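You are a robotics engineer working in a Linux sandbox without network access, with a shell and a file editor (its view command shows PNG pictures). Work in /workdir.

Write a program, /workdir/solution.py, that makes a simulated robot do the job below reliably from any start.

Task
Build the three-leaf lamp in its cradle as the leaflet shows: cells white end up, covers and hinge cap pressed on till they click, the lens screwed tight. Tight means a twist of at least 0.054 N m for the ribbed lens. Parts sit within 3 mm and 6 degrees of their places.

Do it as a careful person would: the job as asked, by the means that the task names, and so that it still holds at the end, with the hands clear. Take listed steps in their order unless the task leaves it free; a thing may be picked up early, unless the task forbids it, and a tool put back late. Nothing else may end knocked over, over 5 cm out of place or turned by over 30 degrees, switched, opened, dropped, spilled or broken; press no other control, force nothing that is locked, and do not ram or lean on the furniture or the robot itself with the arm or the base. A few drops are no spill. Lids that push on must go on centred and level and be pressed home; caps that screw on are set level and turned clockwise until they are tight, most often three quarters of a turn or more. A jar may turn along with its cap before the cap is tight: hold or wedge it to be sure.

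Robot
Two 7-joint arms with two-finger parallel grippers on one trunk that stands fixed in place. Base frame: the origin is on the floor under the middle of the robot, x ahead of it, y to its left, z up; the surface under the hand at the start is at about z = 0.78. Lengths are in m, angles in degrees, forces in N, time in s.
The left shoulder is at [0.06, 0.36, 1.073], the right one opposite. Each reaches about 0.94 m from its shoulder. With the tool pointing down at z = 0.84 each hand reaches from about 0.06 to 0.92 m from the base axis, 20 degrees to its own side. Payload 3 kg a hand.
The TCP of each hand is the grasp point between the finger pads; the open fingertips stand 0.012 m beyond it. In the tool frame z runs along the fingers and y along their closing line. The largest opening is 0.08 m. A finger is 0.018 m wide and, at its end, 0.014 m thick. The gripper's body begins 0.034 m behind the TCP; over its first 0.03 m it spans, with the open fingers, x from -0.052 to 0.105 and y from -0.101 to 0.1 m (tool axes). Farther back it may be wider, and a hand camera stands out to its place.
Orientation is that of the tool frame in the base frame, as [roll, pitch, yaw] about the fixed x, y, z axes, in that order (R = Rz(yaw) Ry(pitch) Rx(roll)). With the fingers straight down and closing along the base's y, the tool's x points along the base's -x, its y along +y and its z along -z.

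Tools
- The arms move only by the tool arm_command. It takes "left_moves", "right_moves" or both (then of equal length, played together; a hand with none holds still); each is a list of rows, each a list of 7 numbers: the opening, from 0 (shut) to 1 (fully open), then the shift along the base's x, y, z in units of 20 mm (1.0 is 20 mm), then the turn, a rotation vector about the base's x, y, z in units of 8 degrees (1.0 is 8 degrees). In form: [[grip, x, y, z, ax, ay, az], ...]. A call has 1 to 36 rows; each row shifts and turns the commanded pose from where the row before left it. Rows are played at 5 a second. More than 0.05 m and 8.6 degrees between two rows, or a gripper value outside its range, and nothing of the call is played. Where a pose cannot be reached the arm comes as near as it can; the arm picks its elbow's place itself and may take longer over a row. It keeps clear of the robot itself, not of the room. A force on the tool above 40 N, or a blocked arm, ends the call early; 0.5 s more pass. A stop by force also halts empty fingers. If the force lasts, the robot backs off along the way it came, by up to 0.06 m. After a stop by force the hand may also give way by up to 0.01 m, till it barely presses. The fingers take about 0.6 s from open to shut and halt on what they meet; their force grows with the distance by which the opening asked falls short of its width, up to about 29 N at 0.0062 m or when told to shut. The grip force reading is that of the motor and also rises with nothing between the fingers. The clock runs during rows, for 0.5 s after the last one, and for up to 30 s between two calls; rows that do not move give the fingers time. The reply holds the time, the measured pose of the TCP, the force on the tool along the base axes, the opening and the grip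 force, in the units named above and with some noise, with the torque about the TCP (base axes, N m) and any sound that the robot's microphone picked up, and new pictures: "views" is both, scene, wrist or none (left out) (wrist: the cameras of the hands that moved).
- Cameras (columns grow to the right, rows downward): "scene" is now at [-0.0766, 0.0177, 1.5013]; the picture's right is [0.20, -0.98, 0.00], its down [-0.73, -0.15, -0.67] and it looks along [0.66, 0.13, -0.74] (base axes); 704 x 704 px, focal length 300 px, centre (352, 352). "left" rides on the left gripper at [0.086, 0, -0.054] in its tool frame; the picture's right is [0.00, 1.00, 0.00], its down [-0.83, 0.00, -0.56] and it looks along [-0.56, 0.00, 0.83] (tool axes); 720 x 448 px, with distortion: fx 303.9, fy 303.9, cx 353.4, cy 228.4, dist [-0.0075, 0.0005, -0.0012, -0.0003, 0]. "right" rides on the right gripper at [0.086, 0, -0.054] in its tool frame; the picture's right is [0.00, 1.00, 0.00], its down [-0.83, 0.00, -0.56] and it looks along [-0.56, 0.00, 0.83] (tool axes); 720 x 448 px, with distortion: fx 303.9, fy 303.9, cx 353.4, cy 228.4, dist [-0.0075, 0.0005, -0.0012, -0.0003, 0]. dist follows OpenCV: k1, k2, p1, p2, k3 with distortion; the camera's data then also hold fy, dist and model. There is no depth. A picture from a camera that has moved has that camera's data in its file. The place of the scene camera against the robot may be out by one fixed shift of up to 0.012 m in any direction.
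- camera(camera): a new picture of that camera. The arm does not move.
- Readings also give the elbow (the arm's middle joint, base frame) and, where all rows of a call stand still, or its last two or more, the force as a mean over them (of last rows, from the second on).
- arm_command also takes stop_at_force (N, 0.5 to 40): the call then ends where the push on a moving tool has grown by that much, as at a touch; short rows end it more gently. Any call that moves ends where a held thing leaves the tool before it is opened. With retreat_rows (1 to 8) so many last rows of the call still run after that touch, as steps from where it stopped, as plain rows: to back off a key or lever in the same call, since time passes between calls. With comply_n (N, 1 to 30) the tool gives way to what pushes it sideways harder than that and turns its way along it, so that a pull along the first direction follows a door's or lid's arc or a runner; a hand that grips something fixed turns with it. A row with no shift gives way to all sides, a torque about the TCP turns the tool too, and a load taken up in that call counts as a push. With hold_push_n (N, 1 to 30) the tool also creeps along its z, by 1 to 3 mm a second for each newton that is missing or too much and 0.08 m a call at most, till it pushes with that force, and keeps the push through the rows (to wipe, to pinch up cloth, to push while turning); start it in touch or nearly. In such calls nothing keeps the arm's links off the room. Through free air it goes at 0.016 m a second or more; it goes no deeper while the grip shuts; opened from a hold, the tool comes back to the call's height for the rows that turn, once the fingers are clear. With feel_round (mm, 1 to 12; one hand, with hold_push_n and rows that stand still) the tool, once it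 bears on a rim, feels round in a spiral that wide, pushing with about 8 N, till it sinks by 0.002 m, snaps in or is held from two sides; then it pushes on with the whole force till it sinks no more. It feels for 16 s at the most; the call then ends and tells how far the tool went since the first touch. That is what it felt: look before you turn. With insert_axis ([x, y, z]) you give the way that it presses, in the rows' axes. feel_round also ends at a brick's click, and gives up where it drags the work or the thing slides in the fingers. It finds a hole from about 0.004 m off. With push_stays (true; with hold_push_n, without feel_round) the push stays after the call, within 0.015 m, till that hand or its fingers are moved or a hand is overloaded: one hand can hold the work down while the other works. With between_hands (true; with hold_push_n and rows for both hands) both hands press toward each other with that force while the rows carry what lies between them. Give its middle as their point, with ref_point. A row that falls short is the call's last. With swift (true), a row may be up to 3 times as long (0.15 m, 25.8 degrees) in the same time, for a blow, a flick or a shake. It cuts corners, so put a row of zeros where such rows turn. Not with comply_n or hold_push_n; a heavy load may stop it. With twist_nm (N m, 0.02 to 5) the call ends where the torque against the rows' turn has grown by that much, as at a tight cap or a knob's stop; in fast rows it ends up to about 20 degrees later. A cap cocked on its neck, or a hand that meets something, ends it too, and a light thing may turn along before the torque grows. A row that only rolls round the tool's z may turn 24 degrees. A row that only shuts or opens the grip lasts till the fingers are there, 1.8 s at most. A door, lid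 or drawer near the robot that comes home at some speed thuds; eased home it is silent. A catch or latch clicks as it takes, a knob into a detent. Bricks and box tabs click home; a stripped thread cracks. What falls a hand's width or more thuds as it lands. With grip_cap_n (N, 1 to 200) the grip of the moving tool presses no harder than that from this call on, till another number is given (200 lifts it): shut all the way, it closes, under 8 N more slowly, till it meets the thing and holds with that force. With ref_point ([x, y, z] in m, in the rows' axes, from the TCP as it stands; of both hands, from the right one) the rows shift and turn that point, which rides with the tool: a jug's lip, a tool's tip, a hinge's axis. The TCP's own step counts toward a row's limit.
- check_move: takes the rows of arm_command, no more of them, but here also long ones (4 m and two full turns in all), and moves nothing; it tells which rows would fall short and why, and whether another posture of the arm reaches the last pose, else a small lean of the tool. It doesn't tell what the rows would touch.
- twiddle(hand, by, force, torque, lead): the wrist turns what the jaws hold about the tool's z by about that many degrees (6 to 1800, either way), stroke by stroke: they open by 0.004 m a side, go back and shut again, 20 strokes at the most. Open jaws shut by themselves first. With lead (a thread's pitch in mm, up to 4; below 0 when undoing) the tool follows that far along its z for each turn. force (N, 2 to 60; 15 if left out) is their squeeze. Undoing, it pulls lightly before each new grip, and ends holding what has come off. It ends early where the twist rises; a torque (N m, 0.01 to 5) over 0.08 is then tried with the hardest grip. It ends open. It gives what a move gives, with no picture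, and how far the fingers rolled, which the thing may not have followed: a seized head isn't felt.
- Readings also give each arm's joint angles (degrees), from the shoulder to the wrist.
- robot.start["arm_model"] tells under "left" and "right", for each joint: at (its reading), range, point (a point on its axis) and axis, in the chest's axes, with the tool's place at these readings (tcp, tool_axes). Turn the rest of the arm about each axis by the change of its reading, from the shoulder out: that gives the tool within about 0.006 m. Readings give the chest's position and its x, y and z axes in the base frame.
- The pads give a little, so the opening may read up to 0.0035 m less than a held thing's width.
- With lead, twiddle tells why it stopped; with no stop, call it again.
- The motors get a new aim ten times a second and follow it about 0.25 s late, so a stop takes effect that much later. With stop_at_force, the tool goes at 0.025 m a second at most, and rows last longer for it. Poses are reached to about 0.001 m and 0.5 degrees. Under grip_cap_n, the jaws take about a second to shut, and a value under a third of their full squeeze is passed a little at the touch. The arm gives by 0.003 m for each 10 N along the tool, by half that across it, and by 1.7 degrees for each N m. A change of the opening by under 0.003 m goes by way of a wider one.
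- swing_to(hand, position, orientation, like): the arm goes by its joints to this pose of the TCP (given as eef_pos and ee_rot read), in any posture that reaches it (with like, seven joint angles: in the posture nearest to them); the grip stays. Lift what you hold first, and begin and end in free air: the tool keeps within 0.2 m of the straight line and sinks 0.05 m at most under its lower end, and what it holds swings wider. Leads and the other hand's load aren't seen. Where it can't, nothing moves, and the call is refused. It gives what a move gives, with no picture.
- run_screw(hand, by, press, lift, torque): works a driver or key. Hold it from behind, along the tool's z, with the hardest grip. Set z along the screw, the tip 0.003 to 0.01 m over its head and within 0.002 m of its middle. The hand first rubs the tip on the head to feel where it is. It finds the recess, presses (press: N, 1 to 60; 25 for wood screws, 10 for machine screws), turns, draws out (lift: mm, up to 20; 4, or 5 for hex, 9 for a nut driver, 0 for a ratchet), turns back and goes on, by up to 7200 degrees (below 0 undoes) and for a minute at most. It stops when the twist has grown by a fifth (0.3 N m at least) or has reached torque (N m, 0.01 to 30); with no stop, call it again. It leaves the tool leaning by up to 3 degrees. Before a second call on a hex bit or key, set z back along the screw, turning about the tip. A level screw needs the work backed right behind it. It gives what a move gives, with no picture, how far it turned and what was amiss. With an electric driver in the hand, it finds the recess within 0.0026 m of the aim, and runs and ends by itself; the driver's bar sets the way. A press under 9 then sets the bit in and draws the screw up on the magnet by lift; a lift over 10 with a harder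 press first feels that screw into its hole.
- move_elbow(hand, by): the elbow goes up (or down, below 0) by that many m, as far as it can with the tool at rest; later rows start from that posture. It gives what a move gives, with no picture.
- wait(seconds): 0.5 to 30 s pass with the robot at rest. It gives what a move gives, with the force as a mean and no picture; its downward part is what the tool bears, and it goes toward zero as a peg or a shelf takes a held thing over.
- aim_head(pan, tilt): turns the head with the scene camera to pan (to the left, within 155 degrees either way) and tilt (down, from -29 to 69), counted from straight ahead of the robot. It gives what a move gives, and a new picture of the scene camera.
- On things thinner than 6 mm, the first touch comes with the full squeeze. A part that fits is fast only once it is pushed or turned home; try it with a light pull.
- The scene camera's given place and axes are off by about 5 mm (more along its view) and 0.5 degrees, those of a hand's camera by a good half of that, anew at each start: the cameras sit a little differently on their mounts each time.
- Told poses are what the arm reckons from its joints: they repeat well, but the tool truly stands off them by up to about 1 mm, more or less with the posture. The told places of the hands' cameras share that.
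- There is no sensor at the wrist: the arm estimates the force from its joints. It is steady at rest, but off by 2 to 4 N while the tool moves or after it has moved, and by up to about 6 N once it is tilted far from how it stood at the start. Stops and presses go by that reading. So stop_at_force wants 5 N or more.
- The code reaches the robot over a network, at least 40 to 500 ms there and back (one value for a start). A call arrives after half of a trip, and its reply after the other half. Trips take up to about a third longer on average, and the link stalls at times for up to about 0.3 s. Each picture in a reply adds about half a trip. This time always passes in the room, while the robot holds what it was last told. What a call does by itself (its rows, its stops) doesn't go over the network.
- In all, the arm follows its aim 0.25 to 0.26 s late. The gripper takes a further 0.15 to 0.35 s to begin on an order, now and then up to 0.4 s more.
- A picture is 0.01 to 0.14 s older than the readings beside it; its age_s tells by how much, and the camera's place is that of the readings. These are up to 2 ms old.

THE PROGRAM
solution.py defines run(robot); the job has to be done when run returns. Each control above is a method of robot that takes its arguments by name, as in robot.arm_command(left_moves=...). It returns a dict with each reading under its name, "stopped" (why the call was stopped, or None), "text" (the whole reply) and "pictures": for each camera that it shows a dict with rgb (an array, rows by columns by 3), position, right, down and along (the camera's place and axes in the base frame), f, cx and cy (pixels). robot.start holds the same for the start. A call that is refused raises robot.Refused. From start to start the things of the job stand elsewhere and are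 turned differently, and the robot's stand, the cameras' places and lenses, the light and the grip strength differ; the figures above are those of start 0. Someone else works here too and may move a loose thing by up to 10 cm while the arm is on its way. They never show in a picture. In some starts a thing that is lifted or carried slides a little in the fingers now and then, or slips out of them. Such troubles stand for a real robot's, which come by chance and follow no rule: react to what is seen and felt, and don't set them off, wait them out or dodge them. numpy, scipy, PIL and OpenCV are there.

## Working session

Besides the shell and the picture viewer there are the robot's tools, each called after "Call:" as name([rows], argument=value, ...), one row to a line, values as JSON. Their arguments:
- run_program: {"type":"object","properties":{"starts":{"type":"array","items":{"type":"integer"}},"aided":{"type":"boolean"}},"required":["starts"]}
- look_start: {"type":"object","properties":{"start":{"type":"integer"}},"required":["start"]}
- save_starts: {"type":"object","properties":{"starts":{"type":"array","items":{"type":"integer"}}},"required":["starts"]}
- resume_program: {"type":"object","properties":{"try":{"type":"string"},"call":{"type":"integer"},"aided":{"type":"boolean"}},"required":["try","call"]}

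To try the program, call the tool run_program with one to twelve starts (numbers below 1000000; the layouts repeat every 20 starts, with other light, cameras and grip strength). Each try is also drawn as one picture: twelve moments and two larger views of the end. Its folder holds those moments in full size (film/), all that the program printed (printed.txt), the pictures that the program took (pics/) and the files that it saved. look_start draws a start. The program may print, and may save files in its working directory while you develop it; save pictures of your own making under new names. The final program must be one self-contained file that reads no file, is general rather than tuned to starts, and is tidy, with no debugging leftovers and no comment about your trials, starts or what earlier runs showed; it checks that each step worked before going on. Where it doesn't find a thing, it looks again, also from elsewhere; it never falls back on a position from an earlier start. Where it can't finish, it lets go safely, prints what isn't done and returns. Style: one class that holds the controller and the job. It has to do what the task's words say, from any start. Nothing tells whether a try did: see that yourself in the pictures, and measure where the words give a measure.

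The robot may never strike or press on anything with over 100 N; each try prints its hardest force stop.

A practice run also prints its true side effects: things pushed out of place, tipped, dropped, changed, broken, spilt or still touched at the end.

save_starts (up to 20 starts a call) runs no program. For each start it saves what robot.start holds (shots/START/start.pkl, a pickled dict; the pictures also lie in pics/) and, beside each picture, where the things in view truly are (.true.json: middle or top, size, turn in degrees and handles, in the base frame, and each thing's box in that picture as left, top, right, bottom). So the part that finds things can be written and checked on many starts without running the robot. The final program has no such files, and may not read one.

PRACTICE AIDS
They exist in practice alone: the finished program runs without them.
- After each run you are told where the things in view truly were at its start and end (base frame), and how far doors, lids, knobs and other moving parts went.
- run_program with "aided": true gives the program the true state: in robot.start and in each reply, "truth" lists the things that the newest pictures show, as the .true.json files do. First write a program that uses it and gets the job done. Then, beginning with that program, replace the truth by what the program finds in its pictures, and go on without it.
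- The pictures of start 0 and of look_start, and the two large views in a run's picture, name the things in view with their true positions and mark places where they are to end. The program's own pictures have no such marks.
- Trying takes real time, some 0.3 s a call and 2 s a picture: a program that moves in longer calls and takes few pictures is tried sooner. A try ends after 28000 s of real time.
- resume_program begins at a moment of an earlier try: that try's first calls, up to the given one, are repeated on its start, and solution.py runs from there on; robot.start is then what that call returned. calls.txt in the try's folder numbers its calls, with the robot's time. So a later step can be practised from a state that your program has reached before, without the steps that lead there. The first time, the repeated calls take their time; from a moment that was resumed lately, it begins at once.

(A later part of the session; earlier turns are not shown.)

```bash
cd /workdir; cat src/c_vision.py src/d_detect.py
```

```text
# ---------------------------------------------------------------- pictures

BOARD_RGB = np.array([165.0, 150.0, 120.0])


def ramp(value, low, high):
    return np.clip((value - low) / (high - low), 0, 1)


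def make_view(picture, eye, gain):
    """An undistorted, white-balanced picture with its gradients and a map for each colour."""
    lens = np.array([[picture["f"], 0, picture["cx"]], [0, picture.get("fy", picture["f"]), picture["cy"]], [0, 0, 1]])
    size = picture["rgb"].shape[1::-1]
    maps = cv2.initUndistortRectifyMap(lens, np.array(picture.get("dist", np.zeros(5)), float), None, lens, size, cv2.CV_32FC1)
    rgb = cv2.remap(picture["rgb"].astype(np.float32), *maps, cv2.INTER_CUBIC, borderMode=cv2.BORDER_REPLICATE)
    rgb = np.maximum(rgb, 0) * np.float32(gain)
    smooth = cv2.GaussianBlur(rgb, (0, 0), 0.7)
    level = cv2.GaussianBlur(rgb.mean(2), (0, 0), 4)[..., None] + 25
    slopes = [cv2.Scharr(smooth, cv2.CV_32F, dx, 1 - dx) / 32 / level for dx in (1, 0)]
    return Record(rgb=rgb, lens=lens, size=size, eye=eye, slopes=slopes, colours=colour_maps(rgb), fingers=[])


def colour_maps(rgb):
    def tints(blur):
        image = cv2.GaussianBlur(rgb, (0, 0), blur)
        red, green, blue = np.log(image + 6).transpose(2, 0, 1)
        return image.mean(2), red - green, blue - green

    light, red, blue = tints(0.8)
    orange = ramp(red, 0.4, 0.6) * ramp(blue, 0.0, -0.15)
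    purple = ramp(blue, 0.18, 0.33) * ramp(red, 0.03, 0.13)
    white = ramp(light, 70, 110) * ramp(blue - red, -0.21, -0.13) * ramp(red, -0.2, -0.12) * ramp(blue, 0.25, 0.15)
    tan = ramp(light, 50, 80) * ramp(blue - red, -0.15, -0.22) * ramp(red, 0.3, 0.2) * ramp(red, -0.05, 0.02)
    light, red, blue = tints(1.5)
    dark = ramp(light, 150, 115) * ramp(blue - red, -0.13, -0.03) * ramp(red, -0.2, -0.1) * ramp(blue, 0.25, 0.15)
    return np.stack([np.ones_like(light), orange, purple, white, dark, tan, ramp(light, 65, 95)]).astype(np.float32)


def project(view, points):
    local = carry(inv(view.eye), points)
    return local[..., :2] / np.maximum(local[..., 2:], 1) * np.diag(view.lens)[:2] + view.lens[:2, 2]


def at_height(view, pixels, z):
    """Where the rays through pixels meet the level z."""
    pixels = np.asarray(pixels, float)
    flat = (pixels - view.lens[:2, 2]) / np.diag(view.lens)[:2]
    rays = np.concatenate([flat, np.ones_like(flat[..., :1])], -1) @ view.eye[:3, :3].T
    return view.eye[:3, 3] + rays * (z - view.eye[2, 3]) / np.minimum(rays[..., 2:], -1e-3)


def sample(image, pixels):
    return cv2.remap(image, pixels.astype(np.float32), None, cv2.INTER_LINEAR)


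def in_frame(view, pixels, border=3):
    return ((pixels > border) & (pixels < np.array(view.size) - 1 - border)).all(-1)


def standing(things):
    """Those things that can hide others."""
    return [item for item in things if item.kind not in ("bench", "board")]


def visible_edges(items, view, others, limit):
    """Points on those edges of the items that should show in the view, with their normals in the picture."""
    eye, rows = view.eye[:3, 3], []
    for item in items:
        form = item.form
        rays = carry(inv(item.pose), eye) - form.points
        first, second = (rays * form.first).sum(1) > 0, (rays * form.second).sum(1) > 0
        keep = (first != second) | (first & form.sharp)
        rim = (first != second) & (form.colours == form.main)
        steps, outward = (v[keep] @ item.pose[:3, :3].T for v in (form.steps, form.first + form.second))
        rows.append(np.c_[carry(item.pose, form.points[keep]), steps, outward, rim[keep], form.colours[keep]])
    rows = np.vstack(rows)
    pixels = project(view, rows[:, :3])
    steps = project(view, rows[:, :3] + rows[:, 3:6]) - pixels
    normals = unit(steps[:, ::-1] * (1, -1))
    normals[((project(view, rows[:, :3] + 0.1 * rows[:, 6:9]) - pixels) * normals).sum(1) < 0] *= -1
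    lengths = norm(steps, axis=1) * in_frame(view, pixels) * (carry(inv(view.eye), rows[:, :3])[:, 2] > 15)
    spacing = max(1.5, lengths.sum() / limit)
    counts = np.diff(np.floor(np.cumsum(lengths) / spacing), prepend=0)
    index = np.flatnonzero(counts)
    for item in items:
        index = index[~hidden(rows[index, :3], eye, item, -0.15)]
    unhindered = len(index)
    for item in standing(others) + view.fingers:
        index = index[~hidden(rows[index, :3], eye, item, 0.6)]
    return Record(points=rows[index, :3], pixels=pixels[index], normals=normals[index], rim=rows[index, 9] > 0,
                  colours=rows[index, 10].astype(int), lengths=counts[index] * spacing, shown=len(index) / max(unhindered, 1))


def edge_profiles(view, edges, reach):
    """How much each pixel across an edge point looks like that edge, from 0 to 1, and the raw slopes."""
    offsets = np.arange(-reach, reach + 1)
    normals = edges.normals[:, None]
    pixels = edges.pixels[:, None] + offsets[:, None] * normals
    dx, dy = (sample(slope, pixels) for slope in view.slopes)
    across = norm(dx * normals[..., :1] + dy * normals[..., 1:], axis=2)
    along = norm(dx * normals[..., 1:] - dy * normals[..., :1], axis=2)
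    slope = np.maximum(across - along, 0).astype(np.float32)
    peak = slope / (cv2.dilate(slope, np.ones((1, 5))) + 1e-6)
    strength = slope ** 2 / (slope ** 2 + 0.035 ** 2) * peak ** 3
    x, y = np.clip((pixels - 2.5 * normals).round().astype(int), 0, np.array(view.size) - 1).transpose(2, 0, 1)
    inside = view.colours[edges.colours[:, None], y, x]
    return (strength * (0.4 + 0.6 * inside)).astype(np.float32), across


def edge_motion(view, edges, frame):
    """How many pixels each edge point moves across its edge per mm and degree of motion in frame."""
    local = carry(inv(view.eye), edges.points)
    scaled = edges.normals * np.diag(view.lens)[:2] / local[:, 2:]
    pull = np.c_[scaled, -(scaled * local[:, :2]).sum(1) / local[:, 2]] @ view.eye[:3, :3].T @ frame[:3, :3]
    return np.c_[pull, np.radians(np.cross(carry(inv(frame), edges.points), pull))]


def search_step(profiles, motion, weights, guess, spread, share):
    """The motion that puts most edge points on edges: a random search that narrows down."""
    rng = np.random.default_rng(0)
    reach = profiles.shape[1] // 2
    rows = np.arange(len(motion)) * profiles.shape[1] + reach
    mean, root, best = np.zeros(6), np.diag(spread * share), np.zeros((1, 6))
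    for blur in np.geomspace(max(reach / 9, 1), 0.8, 6):
        soft = cv2.dilate(profiles, np.ones((1, 2 * int(blur) + 1)))
        soft = cv2.GaussianBlur(soft, (2 * int(2 * blur) + 1, 1), blur)
        soft[:, [0, -1]] = 0
        steps = np.vstack([best, mean + rng.standard_normal((500, 6)) @ root.T])
        moves = np.clip(np.rint(steps @ motion.T), -reach, reach).astype(int)
        scores = soft.ravel()[rows + moves] @ weights - 0.006 * (((steps + guess) / spread) ** 2).sum(1)
        best = steps[np.argsort(-scores)[:30]]
        mean = best[:10].mean(0)
        root = 1.2 * np.linalg.cholesky(np.cov(best.T) + np.diag((0.01 * spread) ** 2))
    return best[0]


def polish_step(profiles, slopes, motion, lengths, guess, spread):
    """The robust least-squares motion that takes each edge point to the nearest edge."""
    reach = profiles.shape[1] // 2
    offsets, rows = np.arange(-reach, reach + 1), np.arange(len(motion))
    found = np.argmax((profiles * np.exp(-offsets ** 2 / 12))[:, 1:-1], axis=1) + 1
    before, at, after = (slopes[rows, found + k] for k in (-1, 0, 1))
    misses = offsets[found] + np.clip(0.5 * (after - before) / np.maximum(2 * at - before - after, 1e-6), -0.7, 0.7)
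    noise = np.hypot(0.35, 0.12 * norm(motion[:, :3], axis=1))
    step = np.zeros(6)
    for width in (3, 2, 1.5, 1.5):
        weights = profiles[rows, found] * lengths / 15 / noise ** 2 / (1 + ((misses - motion @ step) / noise / width) ** 2) ** 2
        information = motion.T @ (weights[:, None] * motion) + np.diag(spread ** -2.0)
        step = np.linalg.solve(information, motion.T @ (weights * misses) - guess / spread ** 2)
    return step


def fit(items, views, others, spread, axes=np.eye(4), pivot=None):
    """Moves the items as one till their edges lie on those of the views.

    spread is how far they may be off: 3 x mm along the axes, 3 x degrees about the pivot (else their middle).
    The result holds the motion, the moved items and how well the pictures bear them out.
    """
    spread = np.array(spread, float)
    frame = placed(axes, np.mean([centre(item) for item in items], axis=0) if pivot is None else pivot)
    guess = np.zeros(6)
    for share in (1.0, 0.35, 0, 0, None):
        motion = frame @ shift(*guess[:3]) @ spin(guess[3:]) @ inv(frame)
        trial = [thing(item.kind, item.form, motion @ item.pose) for item in items]
        seen = [(view, visible_edges(trial, view, others, 400)) for view in views]
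        seen = [(view, edges) for view, edges in seen if len(edges.points) > 5]
        if not seen:
            return Record(motion=np.eye(4), items=items, support=0.0, detail=0.0, length=0.0, shown=0.0)
        moves = np.vstack([edge_motion(view, edges, frame @ shift(*guess[:3])) for view, edges in seen])
        lengths = np.concatenate([edges.lengths for _, edges in seen])
        rims = np.concatenate([edges.rim for _, edges in seen])
        reach = int(np.clip(2.5 * (share or 0) * np.percentile(norm(moves * spread, axis=1), 90), 5, 70))
        profiles, slopes = (np.vstack(part) for part in zip(*(edge_profiles(*pair, reach) for pair in seen)))
        weights = lengths * np.where(rims, 1, 0.6)
        if share:
            guess += search_step(profiles, moves, weights / weights.sum(), guess, spread, share)
        elif share == 0:
            guess += polish_step(profiles, slopes, moves, weights, guess, spread)
    hits = profiles[:, reach - 1:reach + 2].max(1) * lengths
    return Record(motion=motion, items=trial, support=hits[rims].sum() / (lengths[rims].sum() + 10),
                  detail=(hits - 0.2 * lengths)[~rims].sum() / lengths.sum(), length=weights.sum(),
                  shown=max(edges.shown for _, edges in seen))


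def best_fit(rivals):
    """The fit that the pictures bear out best. The likeliest comes first: each later one must be clearly better."""
    longest = max(rival.length for rival in rivals) + 1
    return rivals[np.argmax([(rival.support + 0.5 * rival.detail) * rival.length / longest - 0.07 * index
                             for index, rival in enumerate(rivals)])]


# ---------------------------------------------------------------- finding parts

def lying(tilts, step, period=360, rolls=(0,)):
    return [turn("z", yaw) @ turn("y", tilt) @ turn("z", roll)
            for tilt in tilts for roll in rolls for yaw in range(0, period, step)]


NESTS_IN = {"hub": ("holders", "cradle"), "cell": ("holders", "hub"), "cap": ("hub", "cell"), "lens": ("cap",)}
BOARD_Z = 788.0
COUNT = {"hub": 1, "cell": 3, "leaf": 3, "strip": 3, "cover": 3, "cap": 1, "lens": 1}
PARTS = [(kind, index) for kind, count in COUNT.items() for index in range(count)]
RESTS = {
    "hub": lying((0, 180), 15, 120) + lying((62, 90), 20, rolls=(0, 60)),
    "cell": lying((0, 180), 360) + lying((50, 90), 15),
    "leaf": lying((0, 180), 12) + [pose @ turn("x", 90 * side) for pose in lying((0,), 15) for side in (-1, 1)],
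    "strip": lying((0, 180), 12, 180),
    "cover": lying((0, 180), 12, 180) + [pose @ turn("x", 90) for pose in lying((0,), 15)],
    "cap": lying((0, 180), 360) + lying((129,), 30),
    "lens": lying((0, 180), 360) + lying((90,), 30)}


def outlines(item, view):
    """Each solid of the item as its colour and its outline in the picture, the farthest first."""
    to_eye, found = inv(view.eye) @ item.pose, []
    for s in item.form.solids:
        local = carry(to_eye, s.points)
        front, back = local[local[:, 2] > 10][:, None], local[local[:, 2] <= 10]
        if len(front):
            cuts = front + (back - front) * (front[..., 2:] - 10) / (front[..., 2:] - back[:, 2:])
            local = np.vstack([front[:, 0], cuts.reshape(-1, 3)])
            pixels = local[:, :2] / local[:, 2:] * np.diag(view.lens)[:2] + view.lens[:2, 2]
            found.append((norm(local.mean(0)), s.colour, cv2.convexHull(pixels.round().astype(np.int32))[:, 0]))
    return [(colour, polygon) for _, colour, polygon in sorted(found, key=lambda entry: -entry[0])]


def evidence(view, colour, known):
    """For each pixel, from -1 to 1, whether it shows something new of that colour; 0 where that can't be told."""
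    other, same, rails = np.zeros((3, *view.size[::-1]), np.uint8)
    for item in standing(known) + view.fingers:
        for own, polygon in outlines(item, view):
            alike = own == colour or item.kind in ("fingers", "body")
            cv2.fillConvexPoly(same if alike else rails if item.kind == "rails" else other, polygon, 1)
    signs = 2 * view.colours[COLOURS.index(colour)] * (1 - rails * view.colours[COLOURS.index("white")]) - 1
    signs[(other > 0) & (signs < 0)] = 0
    signs[cv2.dilate(same, np.ones((3, 3))) > 0] = 0
    return signs


def template(item, view):
    """The item as it would show: its top left corner, a colour for each pixel, and weights for its key colour."""
    polygons = [entry for entry in outlines(item, view) if entry[0]]
    corners = np.vstack([polygon for _, polygon in polygons] or [(0, 0)])
    low, size = corners.min(0) - 5, np.minimum(np.ptp(corners, axis=0) + 11, 700)
    colours = np.zeros(size[::-1], np.uint8)
    for colour, polygon in polygons:
        cv2.fillConvexPoly(colours, polygon - low, COLOURS.index(colour))
    inside = np.uint8(colours == item.form.main)
    around = cv2.dilate(inside, np.ones((11, 11))) - inside
    return low, colours, np.float32(0.6 * inside / max(inside.sum(), 1) - 0.4 * around / max(around.sum(), 1))


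def cut_out(image, low, shape):
    return cv2.warpAffine(image, np.float32(np.c_[np.eye(2), -low]), (int(shape[1]), int(shape[0])))


def guesses(kind, view, signs, seed, level):
    """The ways in which a part may lie on that level near the seed pixel, each with how well its outline matches."""
    form = FORMS[kind]
    for rest in RESTS[kind]:
        middle = carry(rest, form.middle)
        height = level + middle[2] - carry(rest, form.corners)[:, 2].min()
        point = at_height(view, seed, height)
        slack = int(0.7 * form.radius * view.lens[0, 0] / max(norm(point - view.eye[:3, 3]), 100))
        low, _, weights = template(thing(kind, form, placed(rest, point - middle)), view)
        window = cut_out(signs, low - slack, np.add(weights.shape, 2 * slack))
        _, score, _, offset = cv2.minMaxLoc(cv2.matchTemplate(window, weights, cv2.TM_CCORR))
        yield score + 0.06 * rest[2, 2], thing(kind, form, placed(rest, at_height(view, np.add(seed, offset) - slack, height) - middle))


def unrest(item, known):
    """How far the item floats above the known things or sinks into them."""
    points = carry(item.pose, item.form.skin)
    sunk = -clearance(points, [other for other in known if other.kind not in NESTS_IN.get(item.kind, ())], 0)
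    return max(sunk, clearance(points, known, 20))


def judged(item, views, signs, known, eye, flat=False):
    """The item fitted to the views, with a merit up to about 1 for how its edges and colours match and how it rests."""
    freedom = [(3, 3, 0.2, 0.15, 0.15, 5)] if flat else [(3, 3, 9, 7, 7, 7), facing(centre(item) - eye)]
    result = fit([item], views, known, *freedom)
    item, match, told, spots = result.items[0], 0.0, 0.15, []
    for view, own in zip(views, signs):
        low, colours, weights = template(item, view)
        window = cut_out(own, low, weights.shape)
        match, told = match + (weights * window).sum(), told + abs(weights[window != 0]).sum()
        for colour in set(np.unique(colours)) - {0, item.form.main}:
            spots += list(cut_out(view.colours[colour], low, weights.shape)[(colours == colour) & (window != 0)] - 0.3)
    item.shown, item.flat = result.shown, flat
    item.merit = (np.sqrt(result.support * max(match / told, 0)) + 0.4 * result.detail + 0.25 * sum(spots) / (len(spots) + 15)
                  + 0.03 * item.pose[2, 2] + 0.07 * flat - 0.025 * max(unrest(item, known) - 2, 0))
    return item


def about_middle(item, turns):
    """The item's pose after each of these turns about its middle."""
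    return [item.pose @ shift(*item.form.middle) @ one @ shift(*-item.form.middle) for one in turns]


def flips(kind):
    return [turn(axis, 180) for axis in ("xyz" if kind == "leaf" else "x")]


def laid_flat(item, poses, eye, known):
    """Those poses, made level and moved along the line of sight till the part rests on something known."""
    top = known[0].pose[2, 3]
    for pose in poses:
        rest = inv(facing(pose[:3, 2] * np.sign(pose[2, 2]))) @ placed(pose, (0, 0, 0))
        middle, ray = carry(rest, item.form.middle), carry(pose, item.form.middle) - eye
        for level in top + np.array([-8, 0, 9.5][:2 + (item.kind == "strip")]):
            height = level + middle[2] - carry(rest, item.form.corners)[:, 2].min()
            flat = placed(rest, eye + ray * (height - eye[2]) / ray[2] - middle)
            if abs(pose[2, 2]) > 0.9 and abs(height - eye[2] - ray[2]) < 16 and unrest(thing(item.kind, item.form, flat), known) < 3:
                yield flat


def best_variant(item, views, signs, known, eye):
    """The item, or the same turned over, end for end, nearer, farther, flat or tipped, whichever suits the views best."""
    def best(poses, flat):
        return max([item] + [judged(thing(item.kind, item.form, pose), views, signs, known, eye, flat) for pose in poses],
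                   key=lambda other: other.merit)

    ray, ways_up = unit(centre(item) - eye), [np.eye(4)] + flips(item.kind)
    item = best(about_middle(item, ways_up[1:]) + [shift(*(step * ray)) @ item.pose for step in (0, -12, 12)], False)
    if item.kind == "hub":
        item = best(about_middle(item, [turn("z", roll) for roll in range(15, 120, 15)]), False)
        item = best([item.pose], False)
    item = best(laid_flat(item, about_middle(item, ways_up), eye, known), True)
    if 0.5 < item.merit < 0.7:
        item = best(about_middle(item, [turn(axis, tip) for axis in "xy" for tip in (-22, 22)]), False)
        item = best(about_middle(item, ways_up), False)
    return item


def find_parts(views, colour, kinds, known, levels):
    """The parts of these kinds, all of one colour, that the views show beside the known things.

    levels(view, pixel) gives the heights on which a part may lie there.
    """
    found, signs = [], [evidence(view, colour, known) for view in views]
    for index, view in enumerate(views):
        open_area = cv2.GaussianBlur(signs[index], (0, 0), 2) > 0.3
        seeds = cv2.distanceTransform(np.uint8(open_area), cv2.DIST_L2, 3)
        while seeds.max() > (2 if colour == "purple" else 5):
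            _, width, _, seed = cv2.minMaxLoc(seeds)
            cv2.circle(seeds, seed, int(10 + 1.5 * width), 0, -1)
            options = sorted((option for level in levels(view, seed) for kind in kinds
                              for option in guesses(kind, view, signs[index], seed, level)), key=lambda option: -option[0])
            rivals = []
            for score, item in options:
                tried = [norm(rotvec(inv(rival.pose) @ item.pose)) for rival in rivals if rival.kind == item.kind]
                if score < max(0.25, options[0][0] - 0.25):
                    break
                if len(tried) < 7 and min(tried, default=180) > 25:
                    rivals.append(judged(item, views, signs, known + found, view.eye[:3, 3]))
            best = max(rivals, key=lambda item: item.merit, default=None)
            if best and best.merit > 0.3:
                best = best_variant(best, views, signs, known + found, view.eye[:3, 3])
            if best and best.merit > 0.5:
                found.append(best)
                signs = [evidence(other, colour, known + found) for other in views]
                seeds[signs[index] == 0] = 0
    return found


def band_shows(cell, views):
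    """Whether a band breaks the cell's purple just below its upper end."""
    shares = []
    for view, z in product(views, np.arange(42.0, 47.5, 0.5)):
        points = carry(cell.pose, ring(7, z))
        front = (unit(view.eye[:3, 3] - points) * unit(points - points.mean(0))).sum(1)
        shares.append(sample(view.colours[cell.form.main], project(view, points[np.argsort(-front)[:7]])[None]).mean())
    return min(shares) < 0.35


def find_board(views):
    """The rough pose of the bright board on the dark bench, but for a half turn."""
    xs, ys, size = np.arange(100.0, 1100, 5), np.arange(-900.0, 900, 5), np.ptp(FORMS["board"].corners, axis=0)[:2]
    grid = np.stack(np.meshgrid(xs, ys, BOARD_Z), -1)[:, :, 0]
    signs = np.zeros(grid.shape[:2], np.float32)
    for view in views:
        signs += sample(evidence(view, "bright", []), project(view, grid))
    options = []
    for yaw in range(-90, 90, 2):
        inner, outer = (cv2.fillConvexPoly(np.zeros((181, 181), np.float32),
                                           np.int32(cv2.boxPoints(((90, 90), tuple((size + margin) / 5), yaw)).round()), 1)
                        for margin in (0, 50))
        weights = inner / inner.sum() - (outer - inner) / (outer - inner).sum()
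        _, score, _, (column, row) = cv2.minMaxLoc(cv2.filter2D(np.clip(signs, -1, 1), -1, weights, borderType=cv2.BORDER_CONSTANT))
        options.append((score, shift(*grid[row, column]) @ turn("z", yaw)))
    return max(options, key=lambda option: option[0])[1]


def board_gain(views, board):
    """The factors for red, green and blue that give the board its usual colour."""
    points = carry(board, [(x, y, 0) for x in range(-80, 130, 15) for y in range(-360, 361, 15)])[None]
    colours = []
    for view in views:
        pixels = project(view, points)
        colours.append(sample(view.rgb, pixels)[sample(evidence(view, "bright", []), pixels) > 0.5])
    return BOARD_RGB / np.median(np.vstack(colours), axis=0)
```

```bash
cd /workdir; cat src/e_plan.py
```

```text
# ---------------------------------------------------------------- planning

SIDE = {"left": 1, "right": -1}
OTHER = {"left": "right", "right": "left"}
ROUND = range(0, 360, 15)
NO_WAY = Record(cost=np.inf)


def fitting(turns, entry, beyond, slack, force, drops=(0,), lean=55, tip=(0, 0, 0), aim=0.8):
    """How a part goes into its seat.

    turns: those about its axis that leave it the same. entry: how deep it goes in. beyond: how much deeper the hand aims.
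    slack: how far short it may stop. force: the most that it may take. drops: the heights from which it may be let go.
    lean: the most that the tool may lean. tip and aim: its point that goes in first, and how truly that must be aimed.
    """
    return Record(**locals())


FITTING = {
    "hub": fitting((0, 120, 240), entry=26, beyond=1, slack=4, force=8, drops=(0, 6, 12, 16)),
    "cell": fitting(ROUND, entry=36, beyond=0, slack=5, force=7, drops=(10, 14, 18, 22), lean=33),
    "leaf": fitting((0,), entry=7, beyond=2, slack=2.5, force=6, tip=(51, 0, 5), aim=0.45),
    "strip": fitting((0, 180), entry=10, beyond=3, slack=2, force=6, drops=(0, 9.6, *range(12, 27, 2))),
    "cover": fitting((0, 180), entry=4, beyond=4, slack=2.5, force=8),
    "cap": fitting(ROUND, entry=14, beyond=4, slack=3.5, force=8, drops=(0, 2.5, 5)),
    "lens": fitting(ROUND, entry=4, beyond=3, slack=2, force=6)}
SNAPS = ("cover", "cap")
LENS_PITCH, LENS_TRAVEL, LENS_TORQUE = 2.0, 4.0, 0.08

# The hub and the leaves have some play in the cradle: how much, about which point, and what rides on them.
PLAY = {"hub": Record(spread=(0.3, 0.3, 0.15, 1.2, 1.2, 1.5), pivot=(0, 0, 13), riders=("cap", "lens")),
        "leaf": Record(spread=(0.7, 0.6, 0.2, 0.4, 0.3, 0.8), pivot=(0, 0, 0), riders=("strip", "cover"))}


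def spaced(low, high, step):
    return range(low, high + 1, step)


def grips(width, yaws, pitches, points, axes=np.eye(4), twists=((0, 0, 0),), wall=0):
    """Tool poses in a part's frame that shut on that width. points are x, z, how far the TCP stays back, and a cost.

    With a twist (turns about x and z, and a step aside) the tool comes askew, and the shutting fingers bring the part in line.
    With wall, the grip is on a hollow part's wall, so far from its axis.
    Grips of one family differ only in their twist or, on a round part, in their yaw.
    """
    found = []
    for pitch, flip, (x, z, back, cost) in product(pitches, (0, 180), points):
        family, tool = object(), turn("y", pitch) @ turn("z", flip) @ DOWN @ shift(z=-back)
        for about_x, about_z, aside in twists:
            twist = turn("x", about_x) @ turn("z", about_z) @ shift(y=aside)
            skew, roll = np.arcsin(abs((inv(tool) @ twist @ tool)[1, [0, 2]]))
            span = (width + 18 * np.sin(skew)) / np.cos(skew) + 2 * abs(aside)
            for yaw in yaws:
                at = axes @ turn("z", yaw) @ shift(x, wall, z)
                found.append(Record(
                    pose=at @ tool, take=at @ twist @ tool, width=width, span=span, wall=wall,
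                    family=(family, 0 if yaws is ROUND else yaw), plain=not (about_x or about_z or aside),
                    cost=cost + min(abs(pitch), 90) / 40 + 5 * skew + 14 * roll + abs(aside) / 8))
    return found


def plate_grips(z, blind_cost):
    """Across a leaf or a cover: from above or below, also askew, and by its two faces.

    blind_cost is added where the camera is not on the side of the hinge.
    """
    def places(reach, step, *backs):
        return [(x, z, back, abs(x) / 25 + cost) for x in spaced(-reach, reach, step) for back, cost in backs]

    found = grips(40, [0], [*spaced(-50, 50, 10), -90, 90, *spaced(140, 220, 20)], places(35, 7, (8, 0), (11, 0.8), (13.5, 1.8)))
    found += grips(40, [0], (-20, 0, 20, 180), places(21, 14, (9, 1), (11.5, 1.8)),
                   twists=list(product((-12, -6, 0, 6, 12), (-40, -28, -15, 0, 15, 28, 40), [0])))
    found += grips(13, [0], (0, 180), [(x, y, 4, 2) for x in (-20, 20) for y in (-13, 13)], shift(z=6.5) @ turn("x", 90))
    for grip in found:
        grip.cost += blind_cost * (grip.pose[0, 0] < 0)
    return found


def strip_points(reach, step, *backs):
    return [(x, 0.8, back, abs(x) / 25 + cost) for x in spaced(-reach, reach, step) for back, cost in backs]


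def corner_grips(pitch):
    """Across a cell that leans on something, with just the corners of the pads."""
    sine, cosine = np.sin(np.radians(pitch)), np.cos(np.radians(pitch))
    points = [(0, z, 12 + (9 * cosine - 3.8) / sine, 3) for z in (17, 22, 27, 32)]
    return grips(14, (-9, 0, 9), [pitch], points, twists=[(0, 0, aside) for aside in (-14, -7, 0, 7, 14)])


GRIPS = {
    "hub": grips(56, (0, 120, 240), spaced(-40, 40, 10), [(4.5, 56, 0, 0), (4.5, 58, 5, 0.4), (4.5, 68, 0, 0.8)])
    + grips(56, spaced(0, 345, 15), (50, 62, 75, 90, 105), [(0, 49, 2, 1), (0, 49, 7, 1.6)],
            twists=[(about_x, 0, 0) for about_x in (-24, -12, 0, 12, 24)])
    + grips(15, (0, 120, 240), spaced(30, 105, 15), [(37, 65, 6, 2.5), (37, 65, 9, 3)])
    + grips(25.8, spaced(0, 330, 30), spaced(60, 180, 15), [(0, 16, 2, 1), (0, 17, 8, 2)]),
    "cell": grips(14, ROUND, spaced(0, 180, 10), [(0, 41, 3, 0), (0, 41, 6, 0.5), (0, 39, 9, 1), (0, 30, 9, 1.3),
                                                  (0, 20, 8, 1.5), (0, 10, 5, 1.2), (0, 10, 8, 1.5)])
    + grips(14, ROUND, [180], [(0, 5, 9, 2)]) + [grip for pitch in spaced(44, 70, 2) for grip in corner_grips(pitch)],
    "leaf": plate_grips(6.5, 1.5),
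    "cover": plate_grips(9, 0),
    "strip": grips(30, [0], (-20, 0, 20), strip_points(24, 12, (4, 0), (7, 2)))
    + grips(8, [90], [0], [(0, 3.8, 10, 5.5)]) + grips(12, [0], [0], [(0, 3.8, 10, 6)])
    + grips(30, [0], spaced(160, 200, 10), strip_points(24, 12, (7, 1), (9, 1.5), (10.5, 3)))
    + grips(74, [90], spaced(150, 210, 10), strip_points(12, 6, (7, 1.5), (9, 2), (10.5, 3.5))),
    "cap": grips(53.8, ROUND, (0, 10), [(0, 10, 10, 0), (0, 10, 14, 1.5)]) + grips(53.8, ROUND, (75, 90), [(0, 13.5, 9, 2)])
    + grips(53.8, ROUND, (25, 40, 52, 62), [(0, 17, 4.5, 2)])
    + grips(18.2, ROUND, (165, 180, 195), [(0, 1, 4, 2), (0, 1, 7, 3)], wall=31.9),
    "lens": grips(51, ROUND, [*spaced(0, 60, 10), 75, 90, 110, 135, 160, 180], [(0, 9, 7.5, 0), (0, 9, 12, 0.8)])}


def misfit(item, seat):
    """How far any point of the part lies aside of where it belongs, and how far any stands proud."""
    offset = inv(seat) @ item.pose
    if FITTING[item.kind].turns is ROUND:
        offset = offset @ turn("z", -heading(offset[:3, 0]))
    moves = carry(offset, item.form.corners) - item.form.corners
    return norm(moves[:, :2], axis=1).max(), moves[:, 2].max()


def yaw_of(pose):
    """How far a tool pose is turned about itself, taking it as a lean from pointing down and such a turn."""
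    return np.degrees(np.arctan2(-pose[1, 0] - pose[0, 1], pose[1, 1] - pose[0, 0]))


def easy_yaw(hand, pose):
    """The yaw at which the last joint is in the middle of its range."""
    return heading(pose[:2, 3] - (60, 360 * SIDE[hand])) - 45 * SIDE[hand]


def strain(hand, pose):
    """A cost for a tool pose: infinite where the arm won't reach it."""
    wrist = pose[:3, 3] - 207 * pose[:3, 2] - (60, 360 * SIDE[hand], 1073)
    along = wrist @ pose[:3, 2]
    stretch = np.hypot(along, np.sqrt(wrist @ wrist - along ** 2) - 88)
    twist = abs(wrap(yaw_of(pose) - easy_yaw(hand, pose)))
    lean = np.degrees(np.arccos(min(max(-pose[2, 2], -1), 1)))
    if not 200 < stretch < 714 or twist > 152 or lean > 100:
        return np.inf
    return lean / 40 + (twist / 150) ** 2 * 0.6 + max(stretch - 670, 0) / 40


def between(hand, start, yaw, goal, count=None):
    """Poses from start (whose yaw, not wrapped, is given) to goal, a row apart, and the last one's yaw."""
    lean, goal_lean = (rotvec(facing(-pose[:3, 2])) for pose in (start, goal))
    middle = yaw if abs(wrap(yaw_of(goal) - yaw)) < 10 else easy_yaw(hand, goal)
    goal_yaw = middle + wrap(yaw_of(goal) - middle)
    way = goal[:3, 3] - start[:3, 3]
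    count = count or int(max(norm(way) / 40, (norm(goal_lean - lean) + abs(goal_yaw - yaw)) / 8.2)) + 1
    return [shift(*(start[:3, 3] + share * way)) @ spin(lean + share * (goal_lean - lean))
            @ turn("z", yaw + share * (goal_yaw - yaw)) @ DOWN for share in np.arange(1, count + 1) / count], goal_yaw


def hand_things(pose, opening):
    return [thing("fingers", finger_form(round(opening)), pose), thing("body", FORMS["body"], pose)]


def hand_room(pose, opening, things, enough=6.0):
    """How far the hand stays from the things; its body is given a wider berth than its fingers."""
    things = [item for item in things if item.form.radius + 300 > norm(centre(item) - pose[:3, 3])]
    room = clearance(carry(pose, finger_form(round(opening)).skin), things, enough)
    return room if room < 0 else min(room, clearance(carry(pose, FORMS["body"].skin), things, enough + 3) - 3)


def least_room(poses, things):
    """The least room that the hand has at these poses and openings, as a cost."""
    least = np.inf
    for pose, opening in poses:
        least = min(least, hand_room(pose, opening, things))
        if least <= 1:
            return np.inf
    return 1.5 / least - 0.25


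def clears_part(kind, grip):
    """Whether the open hand can come to that grip without touching the part itself."""
    return grip.wall or hand_room(grip.take, grip.span + 6, [thing(kind, FORMS[kind], np.eye(4))]) > -0.3


def approach(pose, grip, things):
    """The cost of the room that the hand has as it comes to the grip at that pose, and its best opening."""
    options = [(np.inf, 0)]
    for gap, cost in ((7, 0), (3.5, 0.6)):
        opening = min(grip.span + 2 * gap, 80)
        if cost < min(options)[0]:
            way = [(pose, opening), (pose, grip.span), (pose @ shift(z=-18), opening), (pose @ shift(z=-40), opening)]
            options.append((cost + least_room(way, things), opening))
    return min(options)


def cheapest(options, extra):
    """The options, cheapest first, once each has been given its extra cost; works out no more of those than it must."""
    done = []
    for option in sorted((option for option in options if option.cost < np.inf), key=lambda option: option.cost):
        while done and done[0].cost <= option.cost:
            yield done.pop(0)
        option.cost += extra(option)
        if option.cost < np.inf:
            done = sorted(done + [option], key=lambda other: other.cost)
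    yield from done


def by_family(function):
    """Remembers what a function of a hand and a grip gave for each family of grips."""
    memory = {}

    def remembered(hand, grip):
        if (hand, grip.family) not in memory:
            memory[hand, grip.family] = function(hand, grip)
        return memory[hand, grip.family]

    return remembered


def placements(places, things, hand, grip):
    """The ways to bring a part, so held, to one of the places and let go of it there, the best first."""
    options = [Record(place=place, pose=place.pose @ grip.pose, cost=place.cost) for place in places]
    for option in options:
        option.cost += strain(hand, option.pose) if option.pose[2, 2] < -np.cos(np.radians(option.place.lean)) else np.inf
    return cheapest(options, lambda option: least_room([(option.pose @ shift(z=-back), grip.width + 7) for back in (0, 25)], things))


def best_placement(places, things, hand, grip):
    return next(placements(places, things, hand, grip), NO_WAY)


def seat_places(kind, seat):
    rules = FITTING[kind]
    return [Record(pose=shift(z=drop) @ seat @ turn("z", angle), turn=turn("z", angle), drop=drop, lean=rules.lean,
                   cost=2 * drop / rules.entry) for angle in rules.turns for drop in rules.drops]


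def on_bench(board, point, margin=0):
    x, y, _ = carry(inv(board), point)
    return margin - 132 < x < 320 - margin and margin - 570 < y < 700 - margin


def elbow_room(point, things):
    """How far the things stay from a part at this point and from a hand over it."""
    return min(clearance((point + 10 * UP)[None], standing(things), 99) + 50, clearance((point + 50 * UP)[None], things[:1], 150))


def free_spots(kind, board, things):
    """Points on the board or the bench with room for a part, each with a cost: the best few on either side."""
    found = []
    for side in (1, -1):
        spots = [carry(board, (x, y * side, -8 * (y > 400))) for y in (*spaced(130, 330, 40), 450, 500) for x in spaced(-45, 90, 45)]
        spots = [(spot, elbow_room(spot, things)) for spot in spots]
        spots = [(spot, (150 - room) / 50 + norm(spot - board[:3, 3]) / 500) for spot, room in spots
                 if clearance((spot + 5 * UP)[None], standing(things), 99) > FORMS[kind].radius + 8]
        found += sorted(spots, key=lambda entry: entry[1])[:4]
    return found


def upright_places(kind, board, things):
    """Where a part can be put by, the right way up."""
    spots = [(carry(board, (82, 208, 1)), 0)] if kind == "hub" else free_spots(kind, board, things)
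    return [Record(pose=shift(*spot) @ turn("z", yaw), lean=73, cost=cost) for spot, cost in spots for yaw in range(0, 360, 30)]


def loose_places(item, grip, spots):
    """Where a part can be put by as it hangs in that grip from a hand that points down."""
    hanging = DOWN @ inv(grip.pose)
    lowest = min(carry(hanging, item.form.corners)[:, 2].min(), -14)
    return [Record(pose=shift(*(spot - lowest * UP)) @ turn("z", yaw) @ hanging, lean=5, cost=6 + cost)
            for spot, cost in spots for yaw in (-90, 0, 90)]


def slides(part, board, things):
    """The directions and distances in which the part can slide, each with a cost for where it ends."""
    skin = carry(part.pose, part.form.skin) + 1.5 * UP
    least = min(clearance(skin, things, 1), 0) - 0.5
    simple = [grip for grip in GRIPS[part.kind] if grip.plain and grip.cost < 6 and part.pose[2, :3] @ grip.take[:3, 2] < -0.9]
    for angle, length in product(range(0, 360, 30), (30, 60, 90, 130)):
        step = carry(turn("z", angle), (length, 0, 0))
        end = centre(part) + step
        if on_bench(board, end, 18) and all(clearance(skin + share * step, things, 1) > least for share in np.linspace(0.1, 1, 6)):
            gripped = any(approach(shift(*step) @ part.pose @ grip.take, grip, things)[0] < 1 for grip in simple[::3])
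            yield angle, step, length / 100 - elbow_room(end, things) / 30 + 4 * (not gripped)


def shoves(part, hands, board, things):
    """The ways to slide the part into the open with the shut fingertips, behind it or else on top of it, the best first."""
    def extra(way):
        start = least_room([(shift(z=up) @ way.pose, 0) for up in (0, 25)], things + [part] * (not way.on_top))
        return start if start == np.inf else least_room([(shift(*(share * way.step)) @ way.pose, 0) for share in (0.3, 0.6, 1)], things)

    ways = []
    for angle, step, cost in slides(part, board, things):
        frame = shift(*centre(part)) @ turn("z", angle)
        x, y, z = carry(inv(frame) @ part.pose, part.form.skin).T
        points = [((0, 0, z[np.hypot(x, y) < 22].max()), True)]
        points += [((x[(abs(y) < 18) & (z > level)].min() - gap, 0, level), False)
                   for level in z.min() + np.array([3.5, 10, 20]) if level < z[abs(y) < 18].max() - 1.5 for gap in (6, 18)]
        for (point, on_top), yaw, lean in product(points, range(0, 360, 30), (0, -25, 25, -50, 50)):
            pose = frame @ shift(*point) @ turn("z", yaw) @ turn("y", lean) @ DOWN @ shift(9 * np.sign(lean), 0, -12)
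            ways += [Record(hand=hand, pose=pose, step=step + 6 * unit(step), on_top=on_top,
                            cost=cost + more + 5 * on_top + (strain(hand, pose) + strain(hand, shift(*step) @ pose)) / 2)
                     for hand, more in hands.items()]
    return cheapest(ways, extra)


def handovers(kind, onward, things, giver, first):
    """The ways for the other hand to take over a part that the giver holds by the first grip, the best first."""
    taker, giving = OTHER[giver], hand_things(first.pose, first.width + 7)

    def extra(option):
        second = option.grip
        cost = onward(taker, second).cost
        if cost == np.inf or min(hand_room(second.pose @ shift(z=-back), second.width + 14, giving) for back in (0, 30)) < 4:
            return np.inf
        tools = {giver: first.pose, taker: second.pose}
        level = turn("x", -90) @ inv(facing(tools["right"][:3, 2] - tools["left"][:3, 2]))
        meetings = [Record(pose=shift(400, 0, z) @ turn("z", yaw) @ turn("y", roll) @ level, cost=(z - 970) / 200)
                    for z in (970, 1050) for yaw in (-20, 0, 20) for roll in range(0, 360, 30)]
        for meeting in meetings:
            meeting.cost += sum(strain(hand, meeting.pose @ tool) for hand, tool in tools.items()) / 2
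        meeting = next(cheapest(meetings, lambda one: least_room([(one.pose @ tool, 80) for tool in tools.values()], things)), NO_WAY)
        if meeting is not NO_WAY:
            option.pose, option.taking = meeting.pose @ first.pose, meeting.pose @ second.pose
        return cost + meeting.cost if clears_part(kind, second) else np.inf

    seconds = [Record(grip=grip, cost=grip.cost) for grip in GRIPS[kind]
               if grip.plain and grip.pose[2, 2] < -0.6 and grip.pose[:3, 2] @ first.pose[:3, 2] < 0.4]
    return cheapest(sorted(seconds, key=lambda option: option.cost)[:60], extra)


def picks(part, hands, things, routes):
    """The ways to pick the part up: for each route in turn the best few.

    A route is a name and a function of the hand and the grip that gives the best way on from there.
    """
    def extra(onward, plan):
        pick = plan.pick
        if pick.room is None:
            pick.room, pick.opening = approach(pick.pose, pick.grip, things)
        if pick.room == np.inf or not clears_part(part.kind, pick.grip):
            return np.inf
        plan.onward = onward(pick.hand, pick.grip)
        return pick.room + plan.onward.cost

    if FITTING[part.kind].turns is ROUND:
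        part.pose = part.pose @ turn("z", heading(part.pose[2, :2]))
    options = [Record(hand=hand, grip=grip, pose=part.pose @ grip.take, cost=grip.cost + cost, room=None)
               for hand, cost in hands.items() for grip in GRIPS[part.kind] if part.pose[2, :3] @ grip.take[:3, 2] < -0.4]
    for pick in options:
        pick.cost += strain(pick.hand, pick.pose)
    for route, onward in routes:
        plans = [Record(pick=pick, route=route, cost=pick.cost) for pick in options]
        yield from islice(cheapest(plans, partial(extra, onward)), 15)
```

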